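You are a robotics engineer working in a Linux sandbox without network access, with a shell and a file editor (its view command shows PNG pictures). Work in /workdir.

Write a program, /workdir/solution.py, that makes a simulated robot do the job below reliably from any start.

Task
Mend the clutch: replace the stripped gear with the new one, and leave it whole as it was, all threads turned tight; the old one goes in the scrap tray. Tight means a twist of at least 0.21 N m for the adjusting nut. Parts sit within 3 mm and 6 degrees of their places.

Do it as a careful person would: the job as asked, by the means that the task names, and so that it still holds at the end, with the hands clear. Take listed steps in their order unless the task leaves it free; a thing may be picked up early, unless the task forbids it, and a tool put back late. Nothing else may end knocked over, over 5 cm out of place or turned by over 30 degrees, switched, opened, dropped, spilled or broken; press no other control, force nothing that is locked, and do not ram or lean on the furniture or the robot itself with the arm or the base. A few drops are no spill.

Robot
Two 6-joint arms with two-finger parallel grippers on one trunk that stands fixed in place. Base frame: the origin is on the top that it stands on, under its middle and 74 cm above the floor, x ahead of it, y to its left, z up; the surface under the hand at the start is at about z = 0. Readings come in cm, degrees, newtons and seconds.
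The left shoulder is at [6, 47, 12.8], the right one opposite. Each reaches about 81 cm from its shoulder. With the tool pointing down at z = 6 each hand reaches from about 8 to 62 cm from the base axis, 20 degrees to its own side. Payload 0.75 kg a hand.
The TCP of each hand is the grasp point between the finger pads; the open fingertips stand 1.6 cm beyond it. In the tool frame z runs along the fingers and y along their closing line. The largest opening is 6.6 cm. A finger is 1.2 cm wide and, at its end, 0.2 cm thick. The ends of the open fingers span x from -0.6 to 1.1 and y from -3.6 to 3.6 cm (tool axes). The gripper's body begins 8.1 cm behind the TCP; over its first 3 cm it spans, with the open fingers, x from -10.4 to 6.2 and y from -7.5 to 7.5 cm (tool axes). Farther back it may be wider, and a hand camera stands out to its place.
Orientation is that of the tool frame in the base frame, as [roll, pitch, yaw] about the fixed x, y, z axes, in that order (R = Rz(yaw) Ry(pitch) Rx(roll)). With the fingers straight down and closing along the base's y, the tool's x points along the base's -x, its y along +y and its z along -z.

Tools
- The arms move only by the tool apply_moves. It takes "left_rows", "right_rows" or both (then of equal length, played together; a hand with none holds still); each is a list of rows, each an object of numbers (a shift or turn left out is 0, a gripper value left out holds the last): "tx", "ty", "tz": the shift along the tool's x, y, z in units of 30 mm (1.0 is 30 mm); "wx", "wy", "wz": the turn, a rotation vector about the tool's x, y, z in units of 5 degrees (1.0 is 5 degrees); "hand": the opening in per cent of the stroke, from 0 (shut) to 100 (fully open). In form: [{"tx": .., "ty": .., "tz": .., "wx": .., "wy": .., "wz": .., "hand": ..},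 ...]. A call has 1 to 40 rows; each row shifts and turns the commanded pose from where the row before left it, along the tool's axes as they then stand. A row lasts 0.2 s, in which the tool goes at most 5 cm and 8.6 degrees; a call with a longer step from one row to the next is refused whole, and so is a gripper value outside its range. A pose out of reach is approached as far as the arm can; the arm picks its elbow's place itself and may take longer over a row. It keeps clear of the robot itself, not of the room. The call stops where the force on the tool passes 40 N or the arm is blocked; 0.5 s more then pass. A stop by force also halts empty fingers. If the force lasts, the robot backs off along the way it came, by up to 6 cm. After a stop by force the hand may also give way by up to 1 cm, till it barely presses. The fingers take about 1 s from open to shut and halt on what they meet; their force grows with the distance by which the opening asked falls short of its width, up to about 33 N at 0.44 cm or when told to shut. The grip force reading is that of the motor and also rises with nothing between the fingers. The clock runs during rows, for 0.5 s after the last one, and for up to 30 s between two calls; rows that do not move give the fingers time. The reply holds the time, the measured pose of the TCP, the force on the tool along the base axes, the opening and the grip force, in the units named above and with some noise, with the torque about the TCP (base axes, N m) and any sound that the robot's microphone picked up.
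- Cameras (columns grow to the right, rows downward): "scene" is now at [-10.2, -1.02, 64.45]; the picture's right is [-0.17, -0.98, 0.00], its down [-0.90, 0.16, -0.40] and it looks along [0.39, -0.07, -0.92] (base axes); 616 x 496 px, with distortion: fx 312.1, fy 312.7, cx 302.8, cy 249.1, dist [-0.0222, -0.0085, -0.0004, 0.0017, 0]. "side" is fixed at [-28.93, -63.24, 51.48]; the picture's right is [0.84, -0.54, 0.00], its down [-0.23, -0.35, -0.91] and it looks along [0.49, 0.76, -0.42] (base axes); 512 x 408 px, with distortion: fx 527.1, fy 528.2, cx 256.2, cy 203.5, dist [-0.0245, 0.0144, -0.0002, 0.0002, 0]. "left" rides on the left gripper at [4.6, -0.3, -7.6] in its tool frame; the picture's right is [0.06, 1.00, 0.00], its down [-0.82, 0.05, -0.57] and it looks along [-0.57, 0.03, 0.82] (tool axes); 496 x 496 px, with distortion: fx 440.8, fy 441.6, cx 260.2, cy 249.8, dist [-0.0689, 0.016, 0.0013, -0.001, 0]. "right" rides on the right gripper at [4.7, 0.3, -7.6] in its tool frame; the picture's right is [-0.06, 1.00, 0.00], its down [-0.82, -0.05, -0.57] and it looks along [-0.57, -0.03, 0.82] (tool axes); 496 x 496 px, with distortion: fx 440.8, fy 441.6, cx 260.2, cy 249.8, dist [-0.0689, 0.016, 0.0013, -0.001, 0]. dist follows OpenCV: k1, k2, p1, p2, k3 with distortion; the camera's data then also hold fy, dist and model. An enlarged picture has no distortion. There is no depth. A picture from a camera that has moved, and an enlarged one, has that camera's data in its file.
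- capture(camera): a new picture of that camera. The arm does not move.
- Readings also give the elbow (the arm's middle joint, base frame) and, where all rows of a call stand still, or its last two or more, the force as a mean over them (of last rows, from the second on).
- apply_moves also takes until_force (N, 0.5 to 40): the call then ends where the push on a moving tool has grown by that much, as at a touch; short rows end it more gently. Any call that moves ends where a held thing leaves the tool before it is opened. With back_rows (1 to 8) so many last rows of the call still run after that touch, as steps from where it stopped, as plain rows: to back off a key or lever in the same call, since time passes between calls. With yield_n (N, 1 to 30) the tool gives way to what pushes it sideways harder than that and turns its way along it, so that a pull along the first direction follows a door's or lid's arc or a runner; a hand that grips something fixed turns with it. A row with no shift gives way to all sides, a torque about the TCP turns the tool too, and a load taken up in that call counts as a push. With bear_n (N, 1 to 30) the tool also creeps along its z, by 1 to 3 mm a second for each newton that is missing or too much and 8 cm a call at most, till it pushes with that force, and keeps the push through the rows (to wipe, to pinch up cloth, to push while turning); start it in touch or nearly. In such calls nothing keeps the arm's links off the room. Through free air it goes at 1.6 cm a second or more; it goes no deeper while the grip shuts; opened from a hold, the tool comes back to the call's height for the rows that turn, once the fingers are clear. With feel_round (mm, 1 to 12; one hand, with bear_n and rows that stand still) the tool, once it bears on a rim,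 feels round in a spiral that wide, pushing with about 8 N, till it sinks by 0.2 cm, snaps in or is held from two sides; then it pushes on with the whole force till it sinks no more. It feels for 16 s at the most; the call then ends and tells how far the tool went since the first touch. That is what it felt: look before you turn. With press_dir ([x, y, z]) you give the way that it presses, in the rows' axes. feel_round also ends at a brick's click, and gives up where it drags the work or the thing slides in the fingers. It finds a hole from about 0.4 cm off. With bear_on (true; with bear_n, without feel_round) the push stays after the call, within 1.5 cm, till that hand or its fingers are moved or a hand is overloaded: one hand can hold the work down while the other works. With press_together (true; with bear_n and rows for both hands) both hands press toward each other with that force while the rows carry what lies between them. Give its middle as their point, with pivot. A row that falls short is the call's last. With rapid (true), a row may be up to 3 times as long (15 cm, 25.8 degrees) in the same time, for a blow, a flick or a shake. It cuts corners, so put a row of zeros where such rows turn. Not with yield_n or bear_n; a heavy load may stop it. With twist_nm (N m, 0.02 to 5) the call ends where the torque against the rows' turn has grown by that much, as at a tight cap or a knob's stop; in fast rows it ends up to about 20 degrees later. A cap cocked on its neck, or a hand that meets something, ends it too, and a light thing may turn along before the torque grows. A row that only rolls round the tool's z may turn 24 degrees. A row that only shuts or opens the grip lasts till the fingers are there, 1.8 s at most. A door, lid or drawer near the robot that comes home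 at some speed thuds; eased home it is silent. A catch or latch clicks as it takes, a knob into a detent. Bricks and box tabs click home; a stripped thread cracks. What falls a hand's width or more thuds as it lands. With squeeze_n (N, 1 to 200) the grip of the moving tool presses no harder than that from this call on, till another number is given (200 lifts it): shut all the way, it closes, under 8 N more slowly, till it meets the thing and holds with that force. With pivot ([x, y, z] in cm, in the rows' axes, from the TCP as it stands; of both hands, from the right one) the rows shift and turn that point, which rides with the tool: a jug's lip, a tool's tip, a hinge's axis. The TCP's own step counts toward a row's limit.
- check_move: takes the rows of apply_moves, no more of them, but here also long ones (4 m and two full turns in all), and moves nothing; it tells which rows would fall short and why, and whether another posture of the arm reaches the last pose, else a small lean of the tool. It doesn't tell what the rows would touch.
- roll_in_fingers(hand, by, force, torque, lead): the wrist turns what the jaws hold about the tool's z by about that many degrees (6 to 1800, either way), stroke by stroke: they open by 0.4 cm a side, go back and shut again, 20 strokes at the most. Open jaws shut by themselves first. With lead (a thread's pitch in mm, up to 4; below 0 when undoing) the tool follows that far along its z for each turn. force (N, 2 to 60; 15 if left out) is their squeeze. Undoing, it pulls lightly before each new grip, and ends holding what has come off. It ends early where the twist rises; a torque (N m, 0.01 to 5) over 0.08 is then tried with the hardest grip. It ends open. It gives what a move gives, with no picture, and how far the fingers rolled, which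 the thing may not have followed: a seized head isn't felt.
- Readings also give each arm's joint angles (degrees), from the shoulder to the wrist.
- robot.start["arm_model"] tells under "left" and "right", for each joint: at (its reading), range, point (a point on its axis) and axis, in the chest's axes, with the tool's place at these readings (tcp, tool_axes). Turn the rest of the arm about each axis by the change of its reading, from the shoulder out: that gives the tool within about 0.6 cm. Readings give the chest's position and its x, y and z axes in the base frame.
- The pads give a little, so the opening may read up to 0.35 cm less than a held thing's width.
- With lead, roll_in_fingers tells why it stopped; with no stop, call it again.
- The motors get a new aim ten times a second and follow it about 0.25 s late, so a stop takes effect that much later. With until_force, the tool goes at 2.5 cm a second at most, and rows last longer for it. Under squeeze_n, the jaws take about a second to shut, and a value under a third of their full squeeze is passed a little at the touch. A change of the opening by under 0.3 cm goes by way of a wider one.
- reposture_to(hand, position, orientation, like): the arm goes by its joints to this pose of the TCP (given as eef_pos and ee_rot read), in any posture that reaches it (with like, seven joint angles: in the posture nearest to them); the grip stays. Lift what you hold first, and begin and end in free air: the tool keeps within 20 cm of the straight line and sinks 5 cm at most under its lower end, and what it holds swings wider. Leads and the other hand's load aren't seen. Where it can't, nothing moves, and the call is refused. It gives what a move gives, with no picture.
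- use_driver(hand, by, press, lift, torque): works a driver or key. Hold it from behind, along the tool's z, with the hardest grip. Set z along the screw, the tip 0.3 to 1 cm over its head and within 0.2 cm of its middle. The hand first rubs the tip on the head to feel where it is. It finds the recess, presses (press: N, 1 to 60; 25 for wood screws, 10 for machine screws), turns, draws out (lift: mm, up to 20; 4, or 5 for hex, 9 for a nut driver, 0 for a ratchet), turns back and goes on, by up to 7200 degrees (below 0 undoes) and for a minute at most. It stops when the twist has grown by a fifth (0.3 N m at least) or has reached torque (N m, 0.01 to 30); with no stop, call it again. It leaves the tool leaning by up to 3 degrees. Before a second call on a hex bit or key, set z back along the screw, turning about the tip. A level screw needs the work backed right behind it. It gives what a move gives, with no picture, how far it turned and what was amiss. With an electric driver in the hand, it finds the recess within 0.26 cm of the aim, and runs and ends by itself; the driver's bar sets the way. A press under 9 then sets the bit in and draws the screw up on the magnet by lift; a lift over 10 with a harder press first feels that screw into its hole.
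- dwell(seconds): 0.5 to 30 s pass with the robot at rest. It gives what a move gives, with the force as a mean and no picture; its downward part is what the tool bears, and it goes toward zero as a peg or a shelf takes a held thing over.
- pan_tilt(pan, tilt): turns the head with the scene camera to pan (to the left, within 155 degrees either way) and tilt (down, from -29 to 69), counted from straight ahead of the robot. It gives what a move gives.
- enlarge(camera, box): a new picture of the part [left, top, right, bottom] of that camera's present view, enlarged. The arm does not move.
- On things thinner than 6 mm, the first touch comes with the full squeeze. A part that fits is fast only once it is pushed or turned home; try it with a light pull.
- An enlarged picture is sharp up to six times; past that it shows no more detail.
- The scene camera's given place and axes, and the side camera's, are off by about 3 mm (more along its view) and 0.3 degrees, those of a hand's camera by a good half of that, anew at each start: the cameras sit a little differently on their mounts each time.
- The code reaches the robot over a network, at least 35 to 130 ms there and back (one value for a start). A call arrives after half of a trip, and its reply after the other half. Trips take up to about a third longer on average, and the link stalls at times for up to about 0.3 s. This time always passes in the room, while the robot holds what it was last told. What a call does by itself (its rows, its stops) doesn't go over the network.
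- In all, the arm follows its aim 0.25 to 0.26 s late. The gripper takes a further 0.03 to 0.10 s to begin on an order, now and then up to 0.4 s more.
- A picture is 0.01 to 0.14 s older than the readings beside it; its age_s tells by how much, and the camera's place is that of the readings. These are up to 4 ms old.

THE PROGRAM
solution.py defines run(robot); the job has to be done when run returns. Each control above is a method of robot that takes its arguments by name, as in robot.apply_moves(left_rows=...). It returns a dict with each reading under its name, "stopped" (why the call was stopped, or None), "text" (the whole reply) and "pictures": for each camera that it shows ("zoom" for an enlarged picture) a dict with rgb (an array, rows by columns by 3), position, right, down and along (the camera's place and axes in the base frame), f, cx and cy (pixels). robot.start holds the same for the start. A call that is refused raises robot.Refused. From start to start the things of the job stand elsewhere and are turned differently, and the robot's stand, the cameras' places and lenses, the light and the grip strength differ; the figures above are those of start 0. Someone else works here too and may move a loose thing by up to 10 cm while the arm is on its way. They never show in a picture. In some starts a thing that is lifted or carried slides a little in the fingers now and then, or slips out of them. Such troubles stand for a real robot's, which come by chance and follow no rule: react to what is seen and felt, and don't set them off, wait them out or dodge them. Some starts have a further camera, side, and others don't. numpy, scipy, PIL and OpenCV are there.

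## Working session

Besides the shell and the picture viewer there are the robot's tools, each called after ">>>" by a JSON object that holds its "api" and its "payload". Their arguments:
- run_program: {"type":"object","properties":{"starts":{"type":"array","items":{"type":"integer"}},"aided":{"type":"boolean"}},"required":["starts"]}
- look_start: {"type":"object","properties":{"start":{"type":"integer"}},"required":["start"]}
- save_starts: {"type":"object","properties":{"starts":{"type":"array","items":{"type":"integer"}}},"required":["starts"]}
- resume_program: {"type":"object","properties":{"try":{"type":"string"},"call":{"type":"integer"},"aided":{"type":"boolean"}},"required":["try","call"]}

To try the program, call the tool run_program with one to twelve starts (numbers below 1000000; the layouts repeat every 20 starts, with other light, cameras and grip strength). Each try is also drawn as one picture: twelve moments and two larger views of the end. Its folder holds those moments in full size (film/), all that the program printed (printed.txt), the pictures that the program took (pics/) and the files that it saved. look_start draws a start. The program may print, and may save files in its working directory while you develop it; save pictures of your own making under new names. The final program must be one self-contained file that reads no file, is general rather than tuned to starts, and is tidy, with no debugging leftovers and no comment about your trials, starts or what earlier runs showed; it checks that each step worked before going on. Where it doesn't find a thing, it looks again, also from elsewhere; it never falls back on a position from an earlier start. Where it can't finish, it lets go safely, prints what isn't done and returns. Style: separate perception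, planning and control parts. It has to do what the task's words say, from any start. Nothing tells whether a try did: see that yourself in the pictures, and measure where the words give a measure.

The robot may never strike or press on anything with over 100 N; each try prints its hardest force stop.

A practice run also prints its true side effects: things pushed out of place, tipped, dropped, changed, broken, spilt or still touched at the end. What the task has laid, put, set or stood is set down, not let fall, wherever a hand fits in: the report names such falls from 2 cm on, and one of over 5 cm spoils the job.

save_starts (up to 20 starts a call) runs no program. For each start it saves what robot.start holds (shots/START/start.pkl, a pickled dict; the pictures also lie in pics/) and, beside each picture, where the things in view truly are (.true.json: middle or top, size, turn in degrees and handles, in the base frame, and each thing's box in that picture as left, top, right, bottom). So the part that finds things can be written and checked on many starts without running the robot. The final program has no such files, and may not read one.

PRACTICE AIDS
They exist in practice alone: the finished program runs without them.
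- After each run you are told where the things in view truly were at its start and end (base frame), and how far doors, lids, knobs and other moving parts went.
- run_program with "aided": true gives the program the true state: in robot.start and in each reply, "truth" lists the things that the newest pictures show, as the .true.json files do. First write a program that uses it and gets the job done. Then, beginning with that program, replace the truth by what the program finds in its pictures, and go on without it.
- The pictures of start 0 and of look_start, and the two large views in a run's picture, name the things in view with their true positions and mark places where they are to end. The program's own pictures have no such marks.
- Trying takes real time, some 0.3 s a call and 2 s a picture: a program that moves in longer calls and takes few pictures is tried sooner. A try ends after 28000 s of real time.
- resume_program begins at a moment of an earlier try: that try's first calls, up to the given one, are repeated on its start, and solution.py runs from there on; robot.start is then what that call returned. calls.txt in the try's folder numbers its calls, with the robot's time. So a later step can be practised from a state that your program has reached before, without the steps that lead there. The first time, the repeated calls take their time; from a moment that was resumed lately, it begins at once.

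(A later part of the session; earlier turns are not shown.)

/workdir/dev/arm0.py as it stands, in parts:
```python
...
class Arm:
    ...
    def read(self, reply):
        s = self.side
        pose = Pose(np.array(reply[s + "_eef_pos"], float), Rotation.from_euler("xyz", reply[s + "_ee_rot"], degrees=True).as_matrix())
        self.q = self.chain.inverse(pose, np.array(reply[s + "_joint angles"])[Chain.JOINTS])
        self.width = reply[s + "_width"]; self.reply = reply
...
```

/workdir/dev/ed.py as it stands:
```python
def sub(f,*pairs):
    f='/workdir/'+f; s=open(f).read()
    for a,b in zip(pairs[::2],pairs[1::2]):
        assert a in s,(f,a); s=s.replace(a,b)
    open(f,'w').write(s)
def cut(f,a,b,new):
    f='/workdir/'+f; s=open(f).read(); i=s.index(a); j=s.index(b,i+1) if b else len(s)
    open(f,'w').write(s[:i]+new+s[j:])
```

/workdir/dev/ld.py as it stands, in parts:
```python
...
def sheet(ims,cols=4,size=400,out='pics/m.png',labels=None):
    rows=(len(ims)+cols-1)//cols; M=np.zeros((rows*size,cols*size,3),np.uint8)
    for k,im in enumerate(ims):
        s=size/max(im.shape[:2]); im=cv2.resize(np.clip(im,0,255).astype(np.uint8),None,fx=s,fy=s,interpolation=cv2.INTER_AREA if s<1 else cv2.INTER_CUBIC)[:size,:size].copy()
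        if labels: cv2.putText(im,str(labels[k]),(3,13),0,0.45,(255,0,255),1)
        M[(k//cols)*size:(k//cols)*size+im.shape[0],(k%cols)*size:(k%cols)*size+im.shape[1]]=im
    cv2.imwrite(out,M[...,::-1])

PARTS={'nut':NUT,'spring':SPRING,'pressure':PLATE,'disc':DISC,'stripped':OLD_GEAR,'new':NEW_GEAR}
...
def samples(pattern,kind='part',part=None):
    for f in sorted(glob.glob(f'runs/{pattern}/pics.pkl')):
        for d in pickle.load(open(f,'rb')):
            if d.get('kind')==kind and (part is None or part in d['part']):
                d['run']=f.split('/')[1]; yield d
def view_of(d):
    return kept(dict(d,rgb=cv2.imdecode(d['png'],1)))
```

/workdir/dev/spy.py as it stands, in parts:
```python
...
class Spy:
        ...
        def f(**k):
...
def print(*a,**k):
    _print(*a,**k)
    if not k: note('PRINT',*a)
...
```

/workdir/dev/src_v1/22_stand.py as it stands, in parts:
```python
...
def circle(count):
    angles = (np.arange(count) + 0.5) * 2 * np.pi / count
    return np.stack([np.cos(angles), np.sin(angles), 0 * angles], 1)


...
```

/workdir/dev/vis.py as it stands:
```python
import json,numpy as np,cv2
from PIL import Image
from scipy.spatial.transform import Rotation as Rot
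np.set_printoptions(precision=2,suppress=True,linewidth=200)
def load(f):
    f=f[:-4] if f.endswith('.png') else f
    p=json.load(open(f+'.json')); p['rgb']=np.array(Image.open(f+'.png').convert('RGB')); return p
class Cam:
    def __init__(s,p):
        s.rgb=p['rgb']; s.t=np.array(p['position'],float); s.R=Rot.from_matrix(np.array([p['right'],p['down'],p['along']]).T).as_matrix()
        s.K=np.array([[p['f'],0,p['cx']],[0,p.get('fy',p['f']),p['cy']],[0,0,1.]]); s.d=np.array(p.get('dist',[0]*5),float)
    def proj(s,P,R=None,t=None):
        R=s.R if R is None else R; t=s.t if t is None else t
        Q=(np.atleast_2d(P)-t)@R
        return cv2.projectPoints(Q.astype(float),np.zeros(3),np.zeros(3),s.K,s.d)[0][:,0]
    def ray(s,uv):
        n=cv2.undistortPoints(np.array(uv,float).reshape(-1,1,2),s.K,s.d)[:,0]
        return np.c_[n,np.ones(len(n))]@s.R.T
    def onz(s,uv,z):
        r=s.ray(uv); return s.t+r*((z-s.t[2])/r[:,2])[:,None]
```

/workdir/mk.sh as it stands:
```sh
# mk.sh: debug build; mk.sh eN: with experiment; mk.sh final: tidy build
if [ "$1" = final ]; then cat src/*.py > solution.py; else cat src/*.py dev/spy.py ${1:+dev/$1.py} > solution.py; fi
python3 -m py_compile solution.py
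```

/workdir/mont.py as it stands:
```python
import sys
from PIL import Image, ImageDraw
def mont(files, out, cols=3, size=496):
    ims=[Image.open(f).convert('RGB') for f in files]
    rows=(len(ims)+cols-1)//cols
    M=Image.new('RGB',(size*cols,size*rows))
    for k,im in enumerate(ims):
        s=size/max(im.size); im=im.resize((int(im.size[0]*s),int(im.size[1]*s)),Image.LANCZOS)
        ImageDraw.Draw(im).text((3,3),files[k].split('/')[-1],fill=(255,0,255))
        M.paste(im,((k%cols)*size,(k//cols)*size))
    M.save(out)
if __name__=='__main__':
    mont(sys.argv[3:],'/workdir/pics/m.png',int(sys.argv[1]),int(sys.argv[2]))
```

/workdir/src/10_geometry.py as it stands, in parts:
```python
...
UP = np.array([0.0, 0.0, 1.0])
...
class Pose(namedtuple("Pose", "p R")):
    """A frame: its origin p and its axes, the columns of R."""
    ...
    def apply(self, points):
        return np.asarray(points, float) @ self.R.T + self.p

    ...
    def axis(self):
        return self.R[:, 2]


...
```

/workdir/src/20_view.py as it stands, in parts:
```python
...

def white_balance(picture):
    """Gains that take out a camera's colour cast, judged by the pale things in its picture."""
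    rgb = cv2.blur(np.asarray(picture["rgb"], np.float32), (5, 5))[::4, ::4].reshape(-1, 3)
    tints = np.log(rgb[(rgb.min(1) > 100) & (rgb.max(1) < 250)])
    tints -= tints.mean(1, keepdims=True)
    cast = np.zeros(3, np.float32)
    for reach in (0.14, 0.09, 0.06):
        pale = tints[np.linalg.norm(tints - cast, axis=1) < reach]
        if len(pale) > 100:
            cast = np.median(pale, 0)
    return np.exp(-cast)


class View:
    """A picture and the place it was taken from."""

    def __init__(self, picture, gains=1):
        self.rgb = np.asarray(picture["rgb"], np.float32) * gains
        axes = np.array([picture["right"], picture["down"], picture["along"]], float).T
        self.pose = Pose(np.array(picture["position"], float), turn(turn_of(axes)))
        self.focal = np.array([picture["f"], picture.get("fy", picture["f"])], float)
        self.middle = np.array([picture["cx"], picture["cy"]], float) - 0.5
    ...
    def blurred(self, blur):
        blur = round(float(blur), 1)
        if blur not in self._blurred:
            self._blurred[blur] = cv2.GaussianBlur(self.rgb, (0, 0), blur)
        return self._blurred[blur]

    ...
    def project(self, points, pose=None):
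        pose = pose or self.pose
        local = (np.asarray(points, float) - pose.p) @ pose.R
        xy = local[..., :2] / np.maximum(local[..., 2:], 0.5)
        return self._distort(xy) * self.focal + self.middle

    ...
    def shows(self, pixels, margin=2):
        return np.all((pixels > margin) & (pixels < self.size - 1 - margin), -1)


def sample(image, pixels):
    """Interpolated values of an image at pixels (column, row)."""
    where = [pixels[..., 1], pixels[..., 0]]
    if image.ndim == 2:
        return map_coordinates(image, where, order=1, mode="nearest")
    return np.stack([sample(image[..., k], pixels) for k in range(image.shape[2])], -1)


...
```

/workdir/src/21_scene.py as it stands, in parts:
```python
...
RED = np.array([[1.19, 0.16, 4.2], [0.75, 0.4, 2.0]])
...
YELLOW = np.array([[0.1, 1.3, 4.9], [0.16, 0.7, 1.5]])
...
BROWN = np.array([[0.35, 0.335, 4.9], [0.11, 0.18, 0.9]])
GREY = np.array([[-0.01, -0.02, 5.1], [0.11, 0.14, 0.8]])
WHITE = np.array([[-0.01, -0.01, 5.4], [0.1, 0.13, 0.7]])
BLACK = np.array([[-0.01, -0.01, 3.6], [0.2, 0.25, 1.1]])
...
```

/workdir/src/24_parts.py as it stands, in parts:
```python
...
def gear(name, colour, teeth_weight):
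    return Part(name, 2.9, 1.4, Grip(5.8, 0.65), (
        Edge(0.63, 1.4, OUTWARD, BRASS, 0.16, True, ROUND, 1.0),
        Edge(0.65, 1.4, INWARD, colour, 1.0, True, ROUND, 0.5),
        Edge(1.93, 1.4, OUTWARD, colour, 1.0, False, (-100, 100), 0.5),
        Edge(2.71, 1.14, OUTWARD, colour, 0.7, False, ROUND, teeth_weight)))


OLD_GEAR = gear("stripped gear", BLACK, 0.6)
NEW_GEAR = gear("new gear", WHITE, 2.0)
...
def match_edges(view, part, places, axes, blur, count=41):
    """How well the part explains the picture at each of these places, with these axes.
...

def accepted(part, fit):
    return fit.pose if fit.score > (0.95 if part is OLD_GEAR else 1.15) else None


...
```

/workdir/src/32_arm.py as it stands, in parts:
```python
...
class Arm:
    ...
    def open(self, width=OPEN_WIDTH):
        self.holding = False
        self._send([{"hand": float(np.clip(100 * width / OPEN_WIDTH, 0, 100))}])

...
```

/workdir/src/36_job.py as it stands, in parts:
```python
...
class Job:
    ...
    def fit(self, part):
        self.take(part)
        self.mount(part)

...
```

View /workdir/pics/m.png

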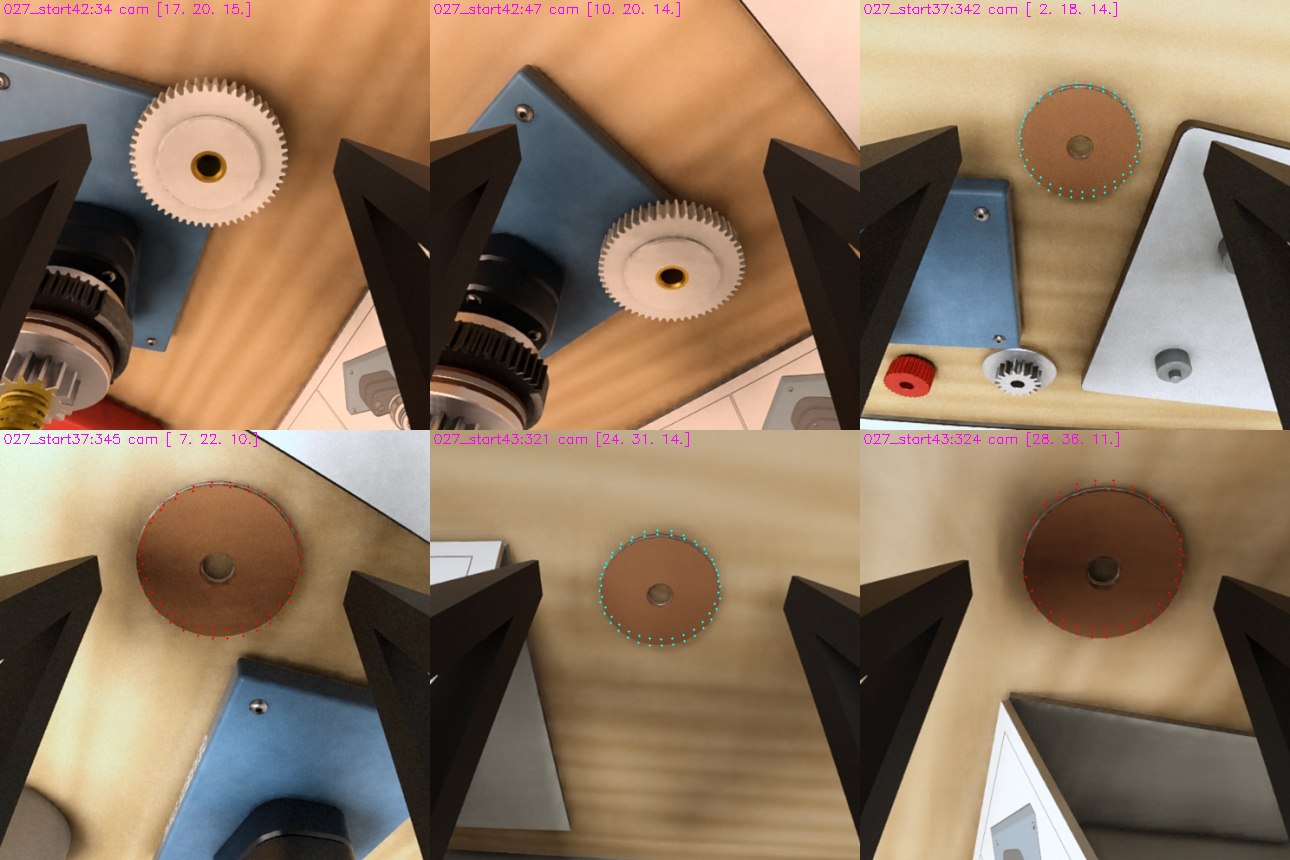

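```bash
cd /workdir && cat > dev/w1.py <<'E'
exec(open('dev/ld.py').read())
import re
runs={}
for d in sorted(glob.glob('runs/0[12]*_start*')):
    if int(d[5:8])>=15 and len(glob.glob(d+'/pics/*left.png'))>6: runs[int(d.split('start')[1])]=d
def rd(f): return dict(rgb=cv2.imread(f)[...,::-1])
def c(g): l=-np.log(g); return np.array([l[0]-l[1],l[1]-l[2]])
for s,d in sorted(runs.items()):
    o='%3d'%s
    for cam in ('left','right'):
        fs=sorted(glob.glob(d+f'/pics/*_{cam}.png'),key=lambda f:int(f.split('/')[-1].split('_')[0]))
        o+=' |'+' '.join('%4d%4d'%tuple(100*c(white_balance(rd(f)))) for f in (fs[0],fs[1],fs[3]))
    fs=sorted(glob.glob(d+f'/pics/*_scene.png'))
    o+=' |'+' '.join('%4d%4d'%tuple(100*c(white_balance(rd(f)))) for f in fs[:2])
    print(o)
E
python3 dev/w1.py; python3 mont.py 4 320 runs/027_start42/pics/000_left.png $(ls runs/027_start42/pics/0*_left.png | sed -n '2p;6p') runs/027_start42/pics/000_scene.png
```

```text
  0 |   4   8    4   8    4   8 |   4   8    3   5    4   6 |  -1   2   -1   2
  1 |   0   3    0   2    0   2 |  10  11    9   9   10  10 |  -1   1   -1   1
  2 |   0   1    0   1    0   1 |   0   2    0   1    0   1 |   0   0    0   0
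  3 |  -3   2   -3   1   -2   1 |   3   5    2   4    2   4 |   2   3    2   3
  5 |   0   3    0   3    0   3 |   2   3    1   3    1   3 |   1   2    1   2
  6 |   4   8    4   7    4   8 |   1   8    1   7    0   6 |   0   5    0   5
  7 |   2   1    2   0    2   0 |   5   7    4   5    4   6 |   3   3    3   3
  8 |   2   4    1   3    1   3 |  -2   2   -2   1   -2   1 |   1   4    1   4
  9 |   1   3    1   3    1   3 |   5   3    4   3    5   3 |   0   2    0   2
 10 |   2   4    1   1    1   1 |   4   4    3   3    3   3 |   0   0    1   0
 11 |   3   8    2   5    2   7 |   3  10    3   8    3   7 |   1   4    1   4
 12 |   1   4    1   4    1   4 |   0   2    0   1    0   1 |  -2   2   -2   2
 13 |   3   4    3   3    3   4 |   5   5    3   4    4   5 |   0   0    0   1
 14 |   1   3    0   2    0   2 |   1   1    0   0    1   0 |   1   0    1   0
 15 |   3   6    1   3    2   4 |   2   8    1   5    1   5 |   1   5    1   5
 16 |   1   2    1   2    1   2 |  -2  -1   -2  -2   -2  -1 |  -2   0   -2   0
 17 |   3   3    1   2    2   2 |   1   2    0   1    0   1 |   0   2    0   2
 18 |   3   6    3   5    3   5 |   5   5    4   4    4   5 |   0   0    0   0
 19 |   2   3    0   1    0   1 |   1   2    0   2    0   2 |   1   1    1   1
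 20 |   0   2    0   2    0   2 |   0   2    0   1    0   2 |   4   4    4   4
 21 |   5   9    4   8    4   8 |   1   6    0   4    0   4 |   1   4    2   4
 22 |   0   3    0   2    0   2 |   7   7    7   6    7   7 |  -1   0   -1   0
 23 |  -2   1   -2   0   -2   0 |   3   5    2   4    2   3 |  -4   0   -4   0
 24 |   1   8    1   6    1   7 |   3   9    2   8    2   8 |   0   2    0   2
 25 |   3   3    3   3    3   3 |   2   2    2   2    2   2 |  -2   0   -2   0
 26 |   3   4    3   3    3   3 |   0   9    0   6    0   6 |   1   5    1   5
 27 |   0   3    0   2    0   2 |   5   4    5   4    5   4 |   3   7    3   7
 28 |   0   4   -1   2   -1   3 |   1   4    1   4    1   4 |   0   0    0   0
 29 |   0   5   -1   3   -1   3 |  -2   2   -2   1   -2   1 |   1   3    1   3
 30 |  -2   3   -2   2   -2   2 |   2   2    2   2    2   2 |   0   3    0   3
 31 |   2   5    1   4    1   4 |   3   4    2   3    2   3 |   0   3    0   3
 32 |   4  11    4  11    4  11 |   1   9    0   7    0   7 |  -1   5   -1   5
 33 |   3   8    2   6    2   6 |   3  10    1   7    1   7 |   0   7    0   6
 34 |   2   4    2   3    1   3 |   4   4    2   3    2   3 |   0   0    0   0
 35 |   0   6    0   5    0   5 |  -1   4    0   2   -1   3 |   3   4    3   4
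 36 |   1   4    1   3    1   3 |   1   3    0   2    0   2 |   2   5    2   5
 37 |   8  12    4  11    8  12 |   1   7    1   5    0   5 |   1   8    1   8
 38 |  -2   1   -4  -1   -4  -1 |   0   4    0   2    0   2 |   5   8    5   8
 39 |   3   2    3   2    3   2 |   1   1    0   1    0   1 |   4   3    4   3
 40 |   0   5    0   4    0   5 |  -2   0   -2  -1   -2   0 |   0   3    0   3
 41 |   3   3    2   2    2   2 |   4   4    4   4    4   3 |   3   4    3   4
 42 |   0   0  -10  -7   -9  -7 |  -1   2    0   2    0   2 |  -4   0   -4   0
 43 |   4   5    3   3    3   4 |   3   4    0   1    0   2 |   0   4    0   4
 44 |   4   3    4   2    4   2 |   3   5    3   5    3   5 |   4   5    4   5
 45 |   2   6    2   5    2   6 |   1   4    0   3    0   3 |  -2   1   -2   1
 46 |   3   9    3   9    2   7 |   1   8    0   3    0   4 |   2   7    2   7
 48 |   2   3    2   3    2   3 |   1   2    0   1    0   1 |   3   4    3   4
 68 |   1   1    1   0    1   0 |   0   2    0   1    0   2 |  -1   1   -1   1
```

View /workdir/pics/m.png

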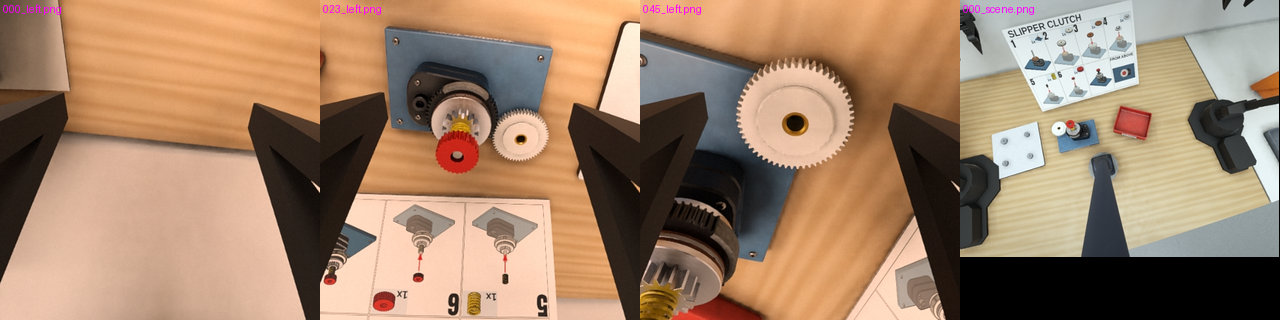

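```bash
cd /workdir && cat > dev/w2.py <<'E'
exec(open('dev/ld.py').read())
runs={}
for d in sorted(glob.glob('runs/0[12]*_start*')):
    if int(d[5:8])>=15 and len(glob.glob(d+'/pics/*left.png'))>6: runs[int(d.split('start')[1])]=d
def rd(f): return dict(rgb=cv2.imread(f)[...,::-1])
def c(g): l=-np.log(g); return np.array([l[0]-l[1],l[1]-l[2]])
def wb2(picture):
    rgb = cv2.blur(np.asarray(picture["rgb"], np.float32), (5, 5))[::4, ::4].reshape(-1, 3)
    rgb = rgb[rgb.max(1) < 250]
    white = np.median(np.log(rgb[rgb[:, 2] >= np.percentile(rgb[:, 2], 85)]+1), 0)
    return np.exp(white.mean() - white)
for s,d in sorted(runs.items()):
    o='%3d'%s; big=0
    for cam in ('left','right','scene'):
        fs=sorted(glob.glob(d+f'/pics/*_{cam}.png'),key=lambda f:int(f.split('/')[-1].split('_')[0]))
        e=[100*(c(wb2(rd(f)))-c(white_balance(rd(f)))) for f in fs[:2]]
        big=max(big,np.abs(e).max())
        o+=' |'+' '.join('%4d%4d'%tuple(x) for x in e)
    if big>2: print(o)
E
python3 dev/w2.py
cat > dev/w3.py <<'E'
exec(open('dev/ld.py').read())
import matplotlib
E
python3 -c "import matplotlib; print(matplotlib.__version__)"; nproc; df -h /workdir | tail -1
```

```text
  1 |   0   0    0   0 |   0   0    8   0 |   0   0    0   0
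 11 |   0   0    0   0 |   0  -3    1   2 |   0   0    0   0
 12 |  -1  -2    0   0 |   0   0    0   0 |   0   0    0   0
 14 |   0  -1    0   0 |   0   0    5   6 |   0   0    0   0
 15 |   0  -1    0   0 |  -1  -3    0   0 |   0   0    0  -1
 21 |  -1  -1   -1  -2 |  -1  -1    0   0 |   0  -1    0  -1
 23 |   0  -1    0   0 |   0   0    0   3 |   0   0    0   0
 26 |   0   0    0   0 |   0  -1   -3  -8 |   0   0    0   0
 27 |   0   0    1   4 |   0   0    0   0 |   0   0    0   0
 29 |   0  -2    0   0 |   0   0    0   0 |   0   0    0   0
 32 |  -1  -2    0   0 |   0  -1    0   0 |   0  -1    0  -1
 33 |   0  -2    0   0 |   0  -1    0   0 |   0  -1    0  -1
 42 |  19  13   29  21 |   0   0    0   0 |   0   0    0   0
 45 |   0  -1    3   6 |   0  -1    0   0 |   0   0    0   0
 46 |   0  -1    0   1 |  -1  -3    0   0 |   0  -1    0  -1
2
/dev/vda        252G  6.5G   75G   8% /Traceback (most recent call last):
  File "<string>", line 1, in <module>
    import matplotlib; print(matplotlib.__version__)
    ^^^^^^^^^^^^^^^^^
ModuleNotFoundError: No module named 'matplotlib'
```

>>> {"api": "save_starts", "payload": {"starts": [900,901,902,903,904,905,906,907,908,909,910,911,912,913,914,915,916,917,918,919]}}

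```text
shots/900: start.pkl, pics/000_scene.true.json, pics/000_right.true.json, pics/000_left.true.json, pics/000_side.true.json
shots/901: start.pkl, pics/000_scene.true.json, pics/000_right.true.json, pics/000_left.true.json, pics/000_side.true.json
shots/902: start.pkl, pics/000_scene.true.json, pics/000_right.true.json, pics/000_left.true.json, pics/000_side.true.json
shots/903: start.pkl, pics/000_scene.true.json, pics/000_right.true.json, pics/000_left.true.json, pics/000_side.true.json
shots/904: start.pkl, pics/000_scene.true.json, pics/000_right.true.json, pics/000_left.true.json, pics/000_side.true.json
shots/905: start.pkl, pics/000_scene.true.json, pics/000_right.true.json, pics/000_left.true.json, pics/000_side.true.json
shots/906: start.pkl, pics/000_scene.true.json, pics/000_right.true.json, pics/000_left.true.json, pics/000_side.true.json
shots/907: start.pkl, pics/000_scene.true.json, pics/000_right.true.json, pics/000_left.true.json, pics/000_side.true.json
shots/908: start.pkl, pics/000_scene.true.json, pics/000_right.true.json, pics/000_left.true.json, pics/000_side.true.json
shots/909: start.pkl, pics/000_scene.true.json, pics/000_right.true.json, pics/000_left.true.json, pics/000_side.true.json
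shots/910: start.pkl, pics/000_scene.true.json, pics/000_right.true.json, pics/000_left.true.json, pics/000_side.true.json
shots/911: start.pkl, pics/000_scene.true.json, pics/000_right.true.json, pics/000_left.true.json, pics/000_side.true.json
shots/912: start.pkl, pics/000_scene.true.json, pics/000_right.true.json, pics/000_left.true.json, pics/000_side.true.json
shots/913: start.pkl, pics/000_scene.true.json, pics/000_right.true.json, pics/000_left.true.json, pics/000_side.true.json
shots/914: start.pkl, pics/000_scene.true.json, pics/000_right.true.json, pics/000_left.true.json, pics/000_side.true.json
shots/915: start.pkl, pics/000_scene.true.json, pics/000_right.true.json, pics/000_left.true.json, pics/000_side.true.json
shots/916: start.pkl, pics/000_scene.true.json, pics/000_right.true.json, pics/000_left.true.json, pics/000_side.true.json
shots/917: start.pkl, pics/000_scene.true.json, pics/000_right.true.json, pics/000_left.true.json, pics/000_side.true.json
shots/918: start.pkl, pics/000_scene.true.json, pics/000_right.true.json, pics/000_left.true.json, pics/000_side.true.json
shots/919: start.pkl, pics/000_scene.true.json, pics/000_right.true.json, pics/000_left.true.json, pics/000_side.true.json
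```

```bash
cd /workdir && python3 - <<'E'
import sys; sys.path.insert(0,'dev')
from ed import *
cut('src/20_view.py','def white_balance','class View','''def white_balance(picture):
    """Gains that take out a camera's colour cast, judged by the wall and the leaflet."""
    rgb = cv2.blur(np.asarray(picture["rgb"], np.float32), (5, 5))[::4, ::4].reshape(-1, 3)
    rgb = rgb[rgb.max(1) < 250]
    white = np.median(np.log1p(rgb[rgb[:, 2] >= np.percentile(rgb[:, 2], 85)]), 0)
    return np.exp(white.mean() - white)


''')
E
cat > dev/w3.py <<'E'
# colour clouds: part face (red) vs ground round it (green), for parts seen with a result or a guess
exec(open('dev/ld.py').read())
key=sys.argv[1]; part=PARTS[key]; rad=dict(disc=(1.0,2.1,.5),new=(1.0,2.4,1.3),pressure=(1.7,2.1,.3),nut=(.6,1.2,1.4),stripped=(1,2.4,1.3),spring=(.58,.68,2))[key]
F=[];G=[]
for d in samples('02[3-9]*','part',key):
    if d['run']=='027_start42' or (d['truth'] and d['truth']['tilt']>10): continue
    if not d['got'] and key!='disc': continue
    v=view_of(d); p=Pose(*(d['got'] or d['guess'])); im=v.blurred(1.0)
    def f(r,z):
        px=v.project(p.apply(r*circle(24)+UP*z)); l=np.log(sample(im,px[v.shows(px)])+12); return np.c_[l[:,0]-l[:,1],l[:,1]-l[:,2],l[:,1]]
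    F+=[f(rad[0],rad[2]),f(rad[1],rad[2])]
    if p.p[2]<.4: G.append(f(part.radius+1.2,0))
F=np.vstack(F);G=np.vstack(G) if G else F[:1]; np.savez('/tmp/col_'+key,F=F,G=G)
col=dict(disc=BROWN,new=WHITE,pressure=GREY,nut=RED,stripped=BLACK,spring=YELLOW)[key]
print(np.percentile(F,[1,5,50,95,99],axis=0).T,np.percentile(G,[1,5,50,95,99],axis=0).T,sep='\n')
lo=np.minimum(np.percentile(np.vstack([F,G]),.2,axis=0),col[0]-col[1])-.05; hi=np.maximum(np.percentile(np.vstack([F,G]),99.9,axis=0),col[0]+col[1])+.05
ims=[]
for a,b in ((0,1),(0,2),(1,2)):
    im=np.full((420,420,3),255,np.uint8); P=lambda X:np.clip((X-lo)/(hi-lo)*419,0,419).astype(int)
    for X,c in ((G,(0,160,0)),(F,(220,0,0))): q=P(X); im[419-q[:,b],q[:,a]]=c
    q=P(col[0]); h=(col[1]/(hi-lo)*419).astype(int); cv2.ellipse(im,(int(q[a]),int(419-q[b])),(int(h[a]),int(h[b])),0,0,360,(0,0,255),1)
    ims.append(im)
sheet(ims,3,420,labels=['x %s %.2f..%.2f y %s %.2f..%.2f'%('RG GB G'.split()[a],lo[a],hi[a],'RG GB G'.split()[b],lo[b],hi[b]) for a,b in ((0,1),(0,2),(1,2))])
E
python3 dev/w3.py disc
```

```text
[[0.02 0.31 0.35 0.4  0.46]
 [0.01 0.29 0.35 0.42 0.46]
 [4.05 4.34 4.64 4.87 5.19]]
[[0.07 0.09 0.16 0.22 0.24]
 [0.14 0.17 0.28 0.37 0.41]
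 [3.95 4.57 5.04 5.36 5.43]]
```

View /workdir/pics/m.png

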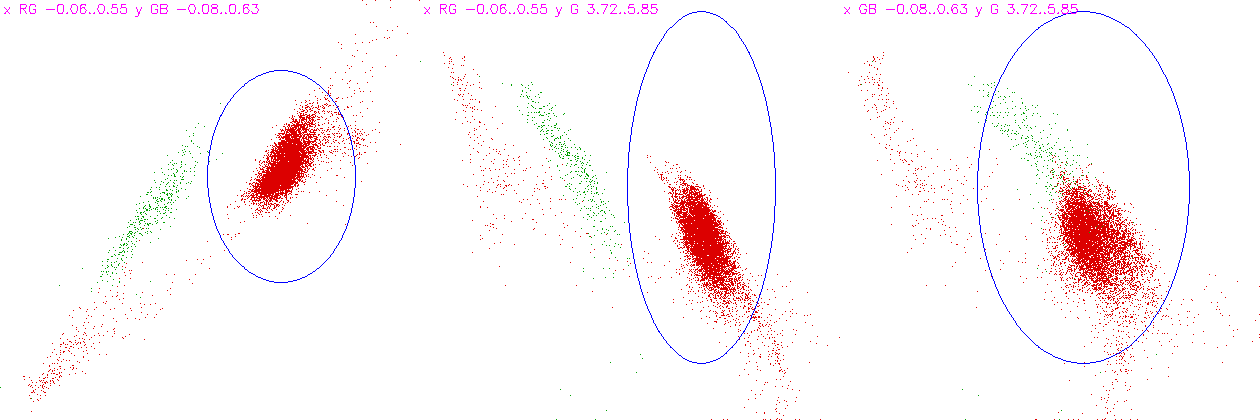

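```bash
cd /workdir && sed -i 's/^BROWN = .*/BROWN = np.array([[0.39, 0.37, 4.55], [0.14, 0.25, 1.4]])/' src/21_scene.py && for k in new pressure nut stripped spring; do echo $k; python3 dev/w3.py $k | head -3; cp pics/m.png /tmp/c_$k.png; done; python3 -c "
import cv2,numpy as np
cv2.imwrite('pics/m.png',cv2.resize(np.vstack([cv2.imread('/tmp/c_%s.png'%k) for k in 'new pressure nut stripped spring'.split()]),None,fx=.75,fy=.55,interpolation=cv2.INTER_AREA))"
```

```text
new
[[-0.03 -0.02 -0.01  0.01  0.03]
 [-0.03 -0.02 -0.    0.03  0.06]
 [ 5.06  5.24  5.43  5.56  5.58]]
pressure
[[-0.03 -0.03 -0.01  0.04  0.1 ]
 [-0.05 -0.04 -0.02  0.05  0.12]
 [ 3.92  4.07  5.13  5.38  5.44]]
nut
[[1.2  1.28 1.39 1.47 1.5 ]
 [0.11 0.13 0.17 0.25 0.28]
 [3.11 3.23 3.57 3.97 4.12]]
stripped
[[-0.05 -0.03  0.    0.04  0.14]
 [-0.06 -0.05 -0.    0.06  0.14]
 [ 3.44  3.77  4.18  4.85  5.12]]
spring
[[0.02 0.04 0.1  0.14 0.17]
 [0.03 0.07 1.26 1.53 1.62]
 [4.59 4.87 5.22 5.41 5.47]]
```

View /workdir/pics/m.png

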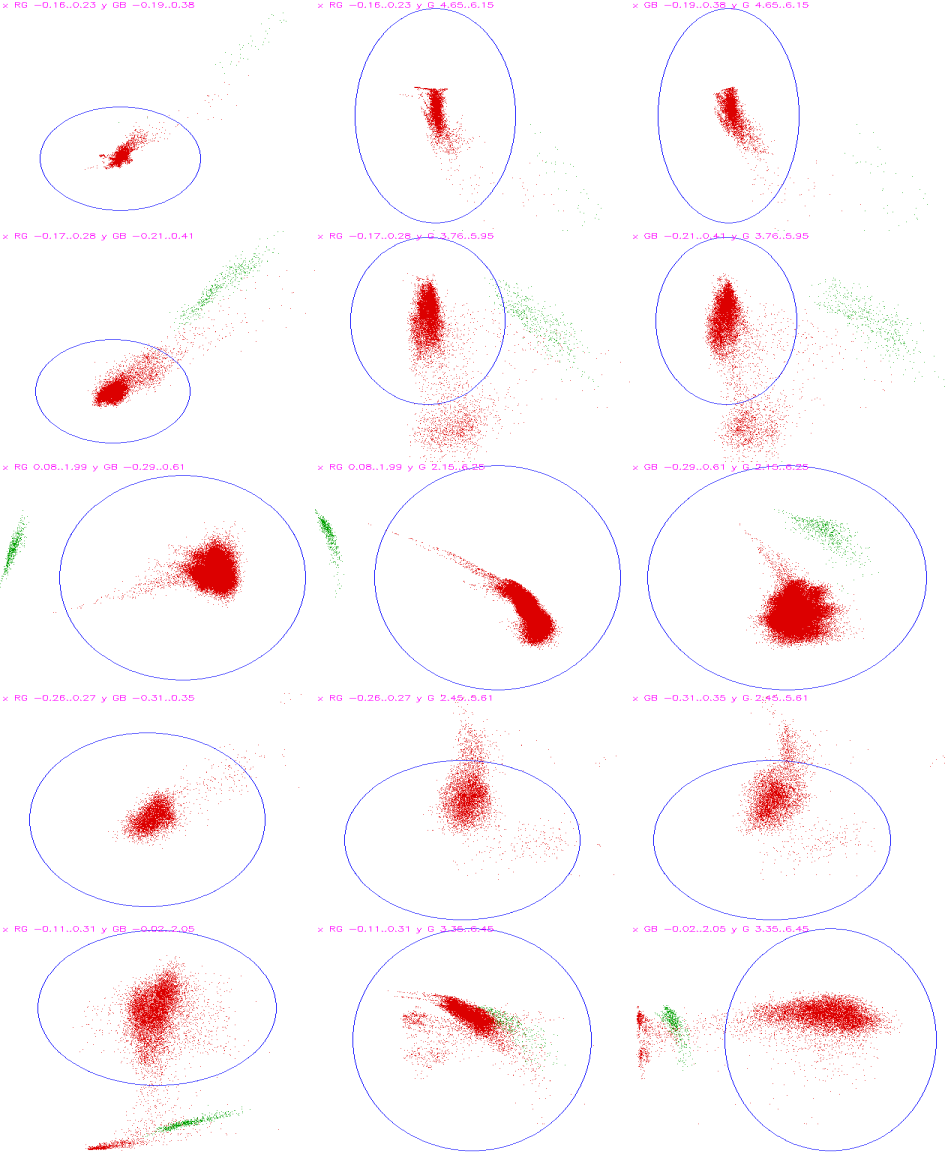

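```bash
cd /workdir && cat > dev/w4.py <<'E'
exec(open('dev/ld.py').read())
S={k:[(view_of(d),Pose(*d['got']),d) for kind in ('part','loose') for d in samples('02[3-9]*',kind,k) if d['got']] for k in ('stripped','new')}
for col in (BLACK,np.array([[0,0,4.0],[.15,.18,1.0]]),np.array([[0,0,3.9],[.18,.22,1.05]]),np.array([[0,0,4.1],[.18,.22,1.0]])):
    g=gear('x',col,0.6)
    for k,L in S.items():
        sc=[match_edges(v,g,p.p[None],p.axis[None],1.0,97)[0] for v,p,d in L]
        print(col[:,2],k,len(sc),np.percentile(sc,[0,2,10,50,90,98,100]))
del S
for k,part in PARTS.items():
    sc=[(match_edges(view_of(d),part,d['got'][0][None],d['got'][1][None,:,2],1.0,97)[0],d['run'][4:],d['n'],d.get('who')) for kind in ('part','loose') for d in samples('02[3-9]*',kind,k) if d['got']]
    print(k,len(sc),np.percentile([s[0] for s in sc],[0,2,10,50,90]),[s[1:] for s in sorted(sc)[:3]])
E
python3 dev/w4.py
```

```text
[3.6 1.1] stripped 159 [1.28 1.29 1.33 1.56 1.71 1.74 1.79]
[3.6 1.1] new 163 [0.31 0.37 0.47 0.89 0.91 0.92 0.93]
[4. 1.] stripped 159 [1.26 1.35 1.39 1.66 1.81 1.86 1.88]
[4. 1.] new 163 [0.39 0.44 0.55 0.95 1.01 1.04 1.05]
[3.9  1.05] stripped 159 [1.32 1.36 1.4  1.69 1.83 1.86 1.89]
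[3.9  1.05] new 163 [0.37 0.43 0.53 0.94 0.99 1.02 1.03]
[4.1 1. ] stripped 159 [1.33 1.39 1.43 1.74 1.87 1.9  1.92]
[4.1 1. ] new 163 [0.44 0.5  0.61 1.   1.1  1.15 1.17]
nut 1150 [0.52 1.72 1.87 1.99 2.05] [('start68', 662, None), ('start68', 393, None), ('start68', 390, None)]
spring 267 [0.65 1.34 1.5  1.9  2.01] [('start35', 453, 'see_held'), ('start35', 444, 'approach'), ('start35', 424, 'see_held')]
pressure 298 [1.15 1.3  1.51 1.7  1.94] [('start25', 655, None), ('start25', 897, None), ('start25', 565, None)]
disc 278 [1.43 1.58 1.62 1.76 1.87] [('start68', 271, 'see_held'), ('start68', 357, 'approach'), ('start25', 244, 'approach')]
stripped 159 [1.28 1.29 1.33 1.56 1.71] [('start40', 229, 'on_shaft'), ('start33', 279, 'approach'), ('start37', 259, 'on_shaft')]
new 163 [1.47 1.53 1.61 1.87 1.94] [('start48', 328, 'on_shaft'), ('start25', 349, 'on_shaft'), ('start68', 330, 'on_shaft')]
```

>>> {"api": "save_starts", "payload": {"starts": [920,921,922,923,924,925,926,927,928,929,930,931,932,933,934,935,936,937,938,939]}}

```text
shots/920: start.pkl, pics/000_scene.true.json, pics/000_right.true.json, pics/000_left.true.json, pics/000_side.true.json
shots/921: start.pkl, pics/000_scene.true.json, pics/000_right.true.json, pics/000_left.true.json, pics/000_side.true.json
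shots/922: start.pkl, pics/000_scene.true.json, pics/000_right.true.json, pics/000_left.true.json, pics/000_side.true.json
shots/923: start.pkl, pics/000_scene.true.json, pics/000_right.true.json, pics/000_left.true.json, pics/000_side.true.json
shots/924: start.pkl, pics/000_scene.true.json, pics/000_right.true.json, pics/000_left.true.json, pics/000_side.true.json
shots/925: start.pkl, pics/000_scene.true.json, pics/000_right.true.json, pics/000_left.true.json, pics/000_side.true.json
shots/926: start.pkl, pics/000_scene.true.json, pics/000_right.true.json, pics/000_left.true.json, pics/000_side.true.json
shots/927: start.pkl, pics/000_scene.true.json, pics/000_right.true.json, pics/000_left.true.json, pics/000_side.true.json
shots/928: start.pkl, pics/000_scene.true.json, pics/000_right.true.json, pics/000_left.true.json, pics/000_side.true.json
shots/929: start.pkl, pics/000_scene.true.json, pics/000_right.true.json, pics/000_left.true.json, pics/000_side.true.json
shots/930: start.pkl, pics/000_scene.true.json, pics/000_right.true.json, pics/000_left.true.json, pics/000_side.true.json
shots/931: start.pkl, pics/000_scene.true.json, pics/000_right.true.json, pics/000_left.true.json, pics/000_side.true.json
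shots/932: start.pkl, pics/000_scene.true.json, pics/000_right.true.json, pics/000_left.true.json, pics/000_side.true.json
shots/933: start.pkl, pics/000_scene.true.json, pics/000_right.true.json, pics/000_left.true.json, pics/000_side.true.json
shots/934: start.pkl, pics/000_scene.true.json, pics/000_right.true.json, pics/000_left.true.json, pics/000_side.true.json
shots/935: start.pkl, pics/000_scene.true.json, pics/000_right.true.json, pics/000_left.true.json, pics/000_side.true.json
shots/936: start.pkl, pics/000_scene.true.json, pics/000_right.true.json, pics/000_left.true.json, pics/000_side.true.json
shots/937: start.pkl, pics/000_scene.true.json, pics/000_right.true.json, pics/000_left.true.json, pics/000_side.true.json
shots/938: start.pkl, pics/000_scene.true.json, pics/000_right.true.json, pics/000_left.true.json, pics/000_side.true.json
shots/939: start.pkl, pics/000_scene.true.json, pics/000_right.true.json, pics/000_left.true.json, pics/000_side.true.json
```

>>> {"api": "save_starts", "payload": {"starts": [940,941,942,943,944,945,946,947,948,949,950,951,952,953,954,955,956,957,958,959]}}

```text
shots/940: start.pkl, pics/000_scene.true.json, pics/000_right.true.json, pics/000_left.true.json, pics/000_side.true.json
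shots/941: start.pkl, pics/000_scene.true.json, pics/000_right.true.json, pics/000_left.true.json, pics/000_side.true.json
shots/942: start.pkl, pics/000_scene.true.json, pics/000_right.true.json, pics/000_left.true.json, pics/000_side.true.json
shots/943: start.pkl, pics/000_scene.true.json, pics/000_right.true.json, pics/000_left.true.json, pics/000_side.true.json
shots/944: start.pkl, pics/000_scene.true.json, pics/000_right.true.json, pics/000_left.true.json, pics/000_side.true.json
shots/945: start.pkl, pics/000_scene.true.json, pics/000_right.true.json, pics/000_left.true.json, pics/000_side.true.json
shots/946: start.pkl, pics/000_scene.true.json, pics/000_right.true.json, pics/000_left.true.json, pics/000_side.true.json
shots/947: start.pkl, pics/000_scene.true.json, pics/000_right.true.json, pics/000_left.true.json, pics/000_side.true.json
shots/948: start.pkl, pics/000_scene.true.json, pics/000_right.true.json, pics/000_left.true.json, pics/000_side.true.json
shots/949: start.pkl, pics/000_scene.true.json, pics/000_right.true.json, pics/000_left.true.json, pics/000_side.true.json
shots/950: start.pkl, pics/000_scene.true.json, pics/000_right.true.json, pics/000_left.true.json, pics/000_side.true.json
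shots/951: start.pkl, pics/000_scene.true.json, pics/000_right.true.json, pics/000_left.true.json, pics/000_side.true.json
shots/952: start.pkl, pics/000_scene.true.json, pics/000_right.true.json, pics/000_left.true.json, pics/000_side.true.json
shots/953: start.pkl, pics/000_scene.true.json, pics/000_right.true.json, pics/000_left.true.json, pics/000_side.true.json
shots/954: start.pkl, pics/000_scene.true.json, pics/000_right.true.json, pics/000_left.true.json, pics/000_side.true.json
shots/955: start.pkl, pics/000_scene.true.json, pics/000_right.true.json, pics/000_left.true.json, pics/000_side.true.json
shots/956: start.pkl, pics/000_scene.true.json, pics/000_right.true.json, pics/000_left.true.json, pics/000_side.true.json
shots/957: start.pkl, pics/000_scene.true.json, pics/000_right.true.json, pics/000_left.true.json, pics/000_side.true.json
shots/958: start.pkl, pics/000_scene.true.json, pics/000_right.true.json, pics/000_left.true.json, pics/000_side.true.json
shots/959: start.pkl, pics/000_scene.true.json, pics/000_right.true.json, pics/000_left.true.json, pics/000_side.true.json
```

```bash
cd /workdir && python3 - <<'E'
import sys; sys.path.insert(0,'dev')
from ed import *
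sub('src/21_scene.py','BLACK = ','CHARCOAL = np.array([[0.0, 0.0, 3.9], [0.18, 0.22, 1.05]])\nBLACK = ')
sub('src/24_parts.py','"stripped gear", BLACK','"stripped gear", CHARCOAL',
'''def accepted(part, fit):
    return fit.pose if fit.score > (0.95 if part is OLD_GEAR else 1.15) else None''','''def accepted(fit):
    return fit.pose if fit.score > 1.15 else None''','accepted(part, ','accepted(')
E
cat > dev/w5.py <<'E'
exec(open('dev/ld.py').read())
R=[]
for f in sorted(glob.glob('shots/*/start.pkl')):
    s=pickle.load(open(f,'rb')); n=int(f.split('/')[1])
    for cam in ('left','right','scene'):
        p=s['pictures'][cam]; g=white_balance(p); l=-np.log(g); v=View(p,g); grey=v.rgb.mean(2)
        noise=np.median(np.abs(grey-cv2.GaussianBlur(grey,(0,0),1.5)))
        gr=lambda im:np.hypot(*np.gradient(im)); a=gr(grey); b=gr(cv2.GaussianBlur(grey,(0,0),2)); m=b>np.percentile(b,99.3)
        rgb=v.blurred(2)[::4,::4].reshape(-1,3); w=rgb[rgb[:,2]>=np.percentile(rgb[:,2],85)]
        t=np.log(rgb+12); wood=t[(t[:,0]-t[:,2]>.25)&(t[:,0]-t[:,1]<.3)&(t[:,1]>4.7)]
        wd=np.median(wood,0) if len(wood)>50 else np.zeros(3)
        R.append((n,cam,l[0]-l[1],l[1]-l[2],noise,np.median(a[m]/b[m]),np.median(w),wd[0]-wd[1],wd[1]-wd[2],np.percentile(grey,3)))
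for k,name in enumerate('RG GB noise sharp white woodRG woodGB black'.split()):
    S=sorted(R,key=lambda r:r[2+k]); f=lambda L:' '.join('%d%s:%.2f'%(r[0],r[1][0],r[2+k]) for r in L)
    print(name,f(S[:5]),'| med %.2f |'%S[len(S)//2][2+k],f(S[-5:]))
E
python3 dev/w5.py; cat dev/c8.py
```

```text
RG 940s:-0.09 925s:-0.08 947r:-0.07 922l:-0.05 905l:-0.05 | med 0.02 | 909l:0.08 955s:0.09 927l:0.09 918l:0.10 1r:0.11
GB 940s:-0.03 959r:-0.03 957r:-0.03 911s:-0.02 922l:-0.02 | med 0.03 | 4r:0.09 953l:0.10 920l:0.10 1r:0.11 953s:0.13
noise 938l:0.46 18l:0.47 917l:0.47 913r:0.48 919l:0.48 | med 1.19 | 4s:2.12 938s:2.12 15s:2.17 907s:2.21 916s:2.25
sharp 913r:1.53 949l:1.70 19r:1.71 13r:1.72 918l:1.75 | med 2.35 | 12s:2.88 933s:2.89 901s:2.89 931s:2.90 907s:2.93
white 19l:140.88 954s:176.65 922l:177.49 946l:190.90 920s:191.64 | med 224.87 | 7r:253.01 940r:253.18 10l:253.83 901r:254.04 17l:254.11
woodRG 11r:0.00 15r:0.00 911r:0.00 935s:0.11 915s:0.12 | med 0.13 | 920r:0.16 9l:0.17 920l:0.17 18l:0.17 906l:0.17
woodGB 11r:0.00 15r:0.00 911r:0.00 951r:0.16 3l:0.19 | med 0.25 | 937l:0.30 929l:0.30 945r:0.30 900r:0.31 937r:0.31
black 19l:10.32 925r:12.32 954r:14.62 933l:15.60 9r:15.62 | med 26.00 | 911s:36.97 914s:37.00 927s:38.84 17s:39.33 909s:44.65
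exec(open('dev/ld.py').read())
src=open('src/21_scene.py').read().replace("if contrast > slab.contrast else None",",contrast"); exec(src)
ims=[];lab=[]
for r in sorted(sum([glob.glob(f'runs/{a}*') for a in sys.argv[1:]],[])):
    f=sorted(glob.glob(r+'/pics/*scene.png')); f=[x for x in f if '000_' not in x][0]
    v=View(load(f[:-4])); o=r[5:]
    for s in (STAND,BOARD,TRAY,LEAFLET):
        p,c=find_slab(v,s); o+=' | %5.1f %5.1f c%.2f'%(*p.p[:2],c)
        if s is BOARD: b=p
    rgb=np.median(sample(v.smooth,v.project(b.apply(level_grid([0,0,.8],(8,8),1).reshape(-1,3)))),0); g=np.log(rgb+12)
    print(o,rgb.round(),np.r_[g[0]-g[1],g[1]-g[2]])
    ims.append(v.rgb); lab.append(r[5:])
sheet(ims[-4:],2,500,labels=lab[-4:])
```

```bash
cd /workdir && sh mk.sh && python3 - <<'E'
exec(open('dev/ld.py').read())
L='19l 954s 922l 11r 15r 911r 951r 3l 913r 949l 17l 901r 940r 909s 925r'.split(); ims=[]
for a in L:
    p=pickle.load(open(f'shots/{a[:-1]}/start.pkl','rb'))['pictures'][dict(l='left',r='right',s='scene')[a[-1]]]
    ims.append(View(p,white_balance(p)).rgb)
sheet(ims,5,220,labels=L)
E
sed -i "s/v=View(load(f\[:-4\]))/v=View(load(f[:-4]),white_balance(load(r+'\/pics\/000_scene')))/" dev/c8.py; python3 dev/c8.py 025 026 027 | awk '{o=$1; for(i=2;i<=NF;i++) if($i ~ /^c[0-9]/) o=o" "$i; print o}' | column -c 200
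```

```text
bash: column: command not found
```

View /workdir/pics/m.png

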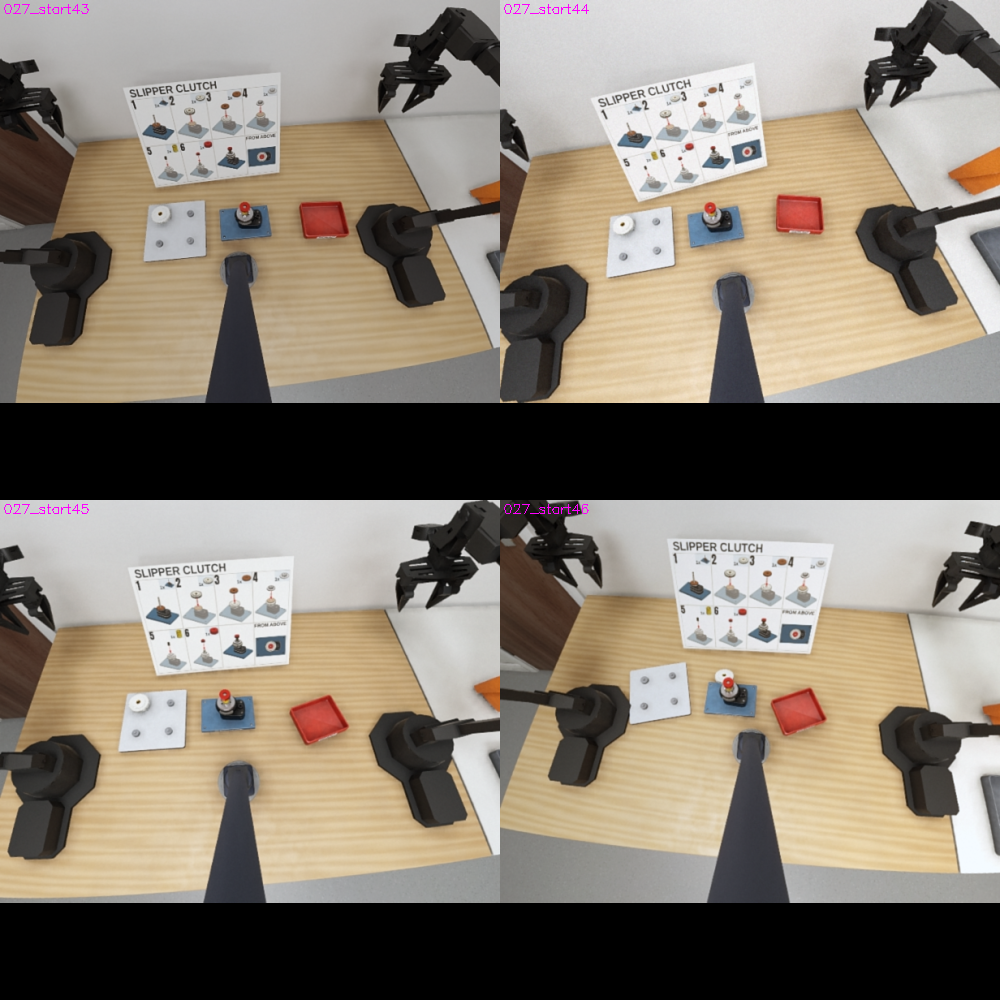

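```bash
cd /workdir && python3 dev/c8.py 026 027 | awk '{o=$1; for(i=2;i<=NF;i++) if($i ~ /^c[0-9]/) o=o" "$i; printf "%s; ", o}'; python3 - <<'E'
exec(open('dev/ld.py').read())
L='19l 954s 922l 11r 15r 911r 951r 3l 913r 949l 17l 901r 940r 909s 925r'.split(); ims=[]
for a in L:
    p=pickle.load(open(f'shots/{a[:-1]}/start.pkl','rb'))['pictures'][dict(l='left',r='right',s='scene')[a[-1]]]
    ims.append(View(p,white_balance(p)).rgb)
sheet(ims,5,220,labels=L)
E
```

```text
026_start32 c0.72 c0.92 c0.76 c0.53; 026_start33 c0.55 c0.94 c0.77 c0.51; 026_start34 c0.74 c0.95 c0.76 c0.55; 026_start35 c0.73 c0.94 c0.76 c0.50; 026_start36 c0.72 c0.92 c0.76 c0.52; 026_start37 c0.50 c0.93 c0.76 c0.51; 026_start38 c0.57 c0.93 c0.76 c0.51; 026_start68 c0.73 c0.91 c0.74 c0.51; 027_start34 c0.74 c0.95 c0.76 c0.55; 027_start37 c0.50 c0.93 c0.76 c0.51; 027_start39 c0.57 c0.93 c0.77 c0.50; 027_start40 c0.75 c0.94 c0.75 c0.50; 027_start41 c0.73 c0.92 c0.75 c0.52; 027_start42 c0.64 c0.93 c0.78 c0.50; 027_start43 c0.73 c0.94 c0.74 c0.49; 027_start44 c0.72 c0.94 c0.77 c0.52; 027_start45 c0.73 c0.92 c0.76 c0.51; 027_start46 c0.67 c0.93 c0.77 c0.51; 
```

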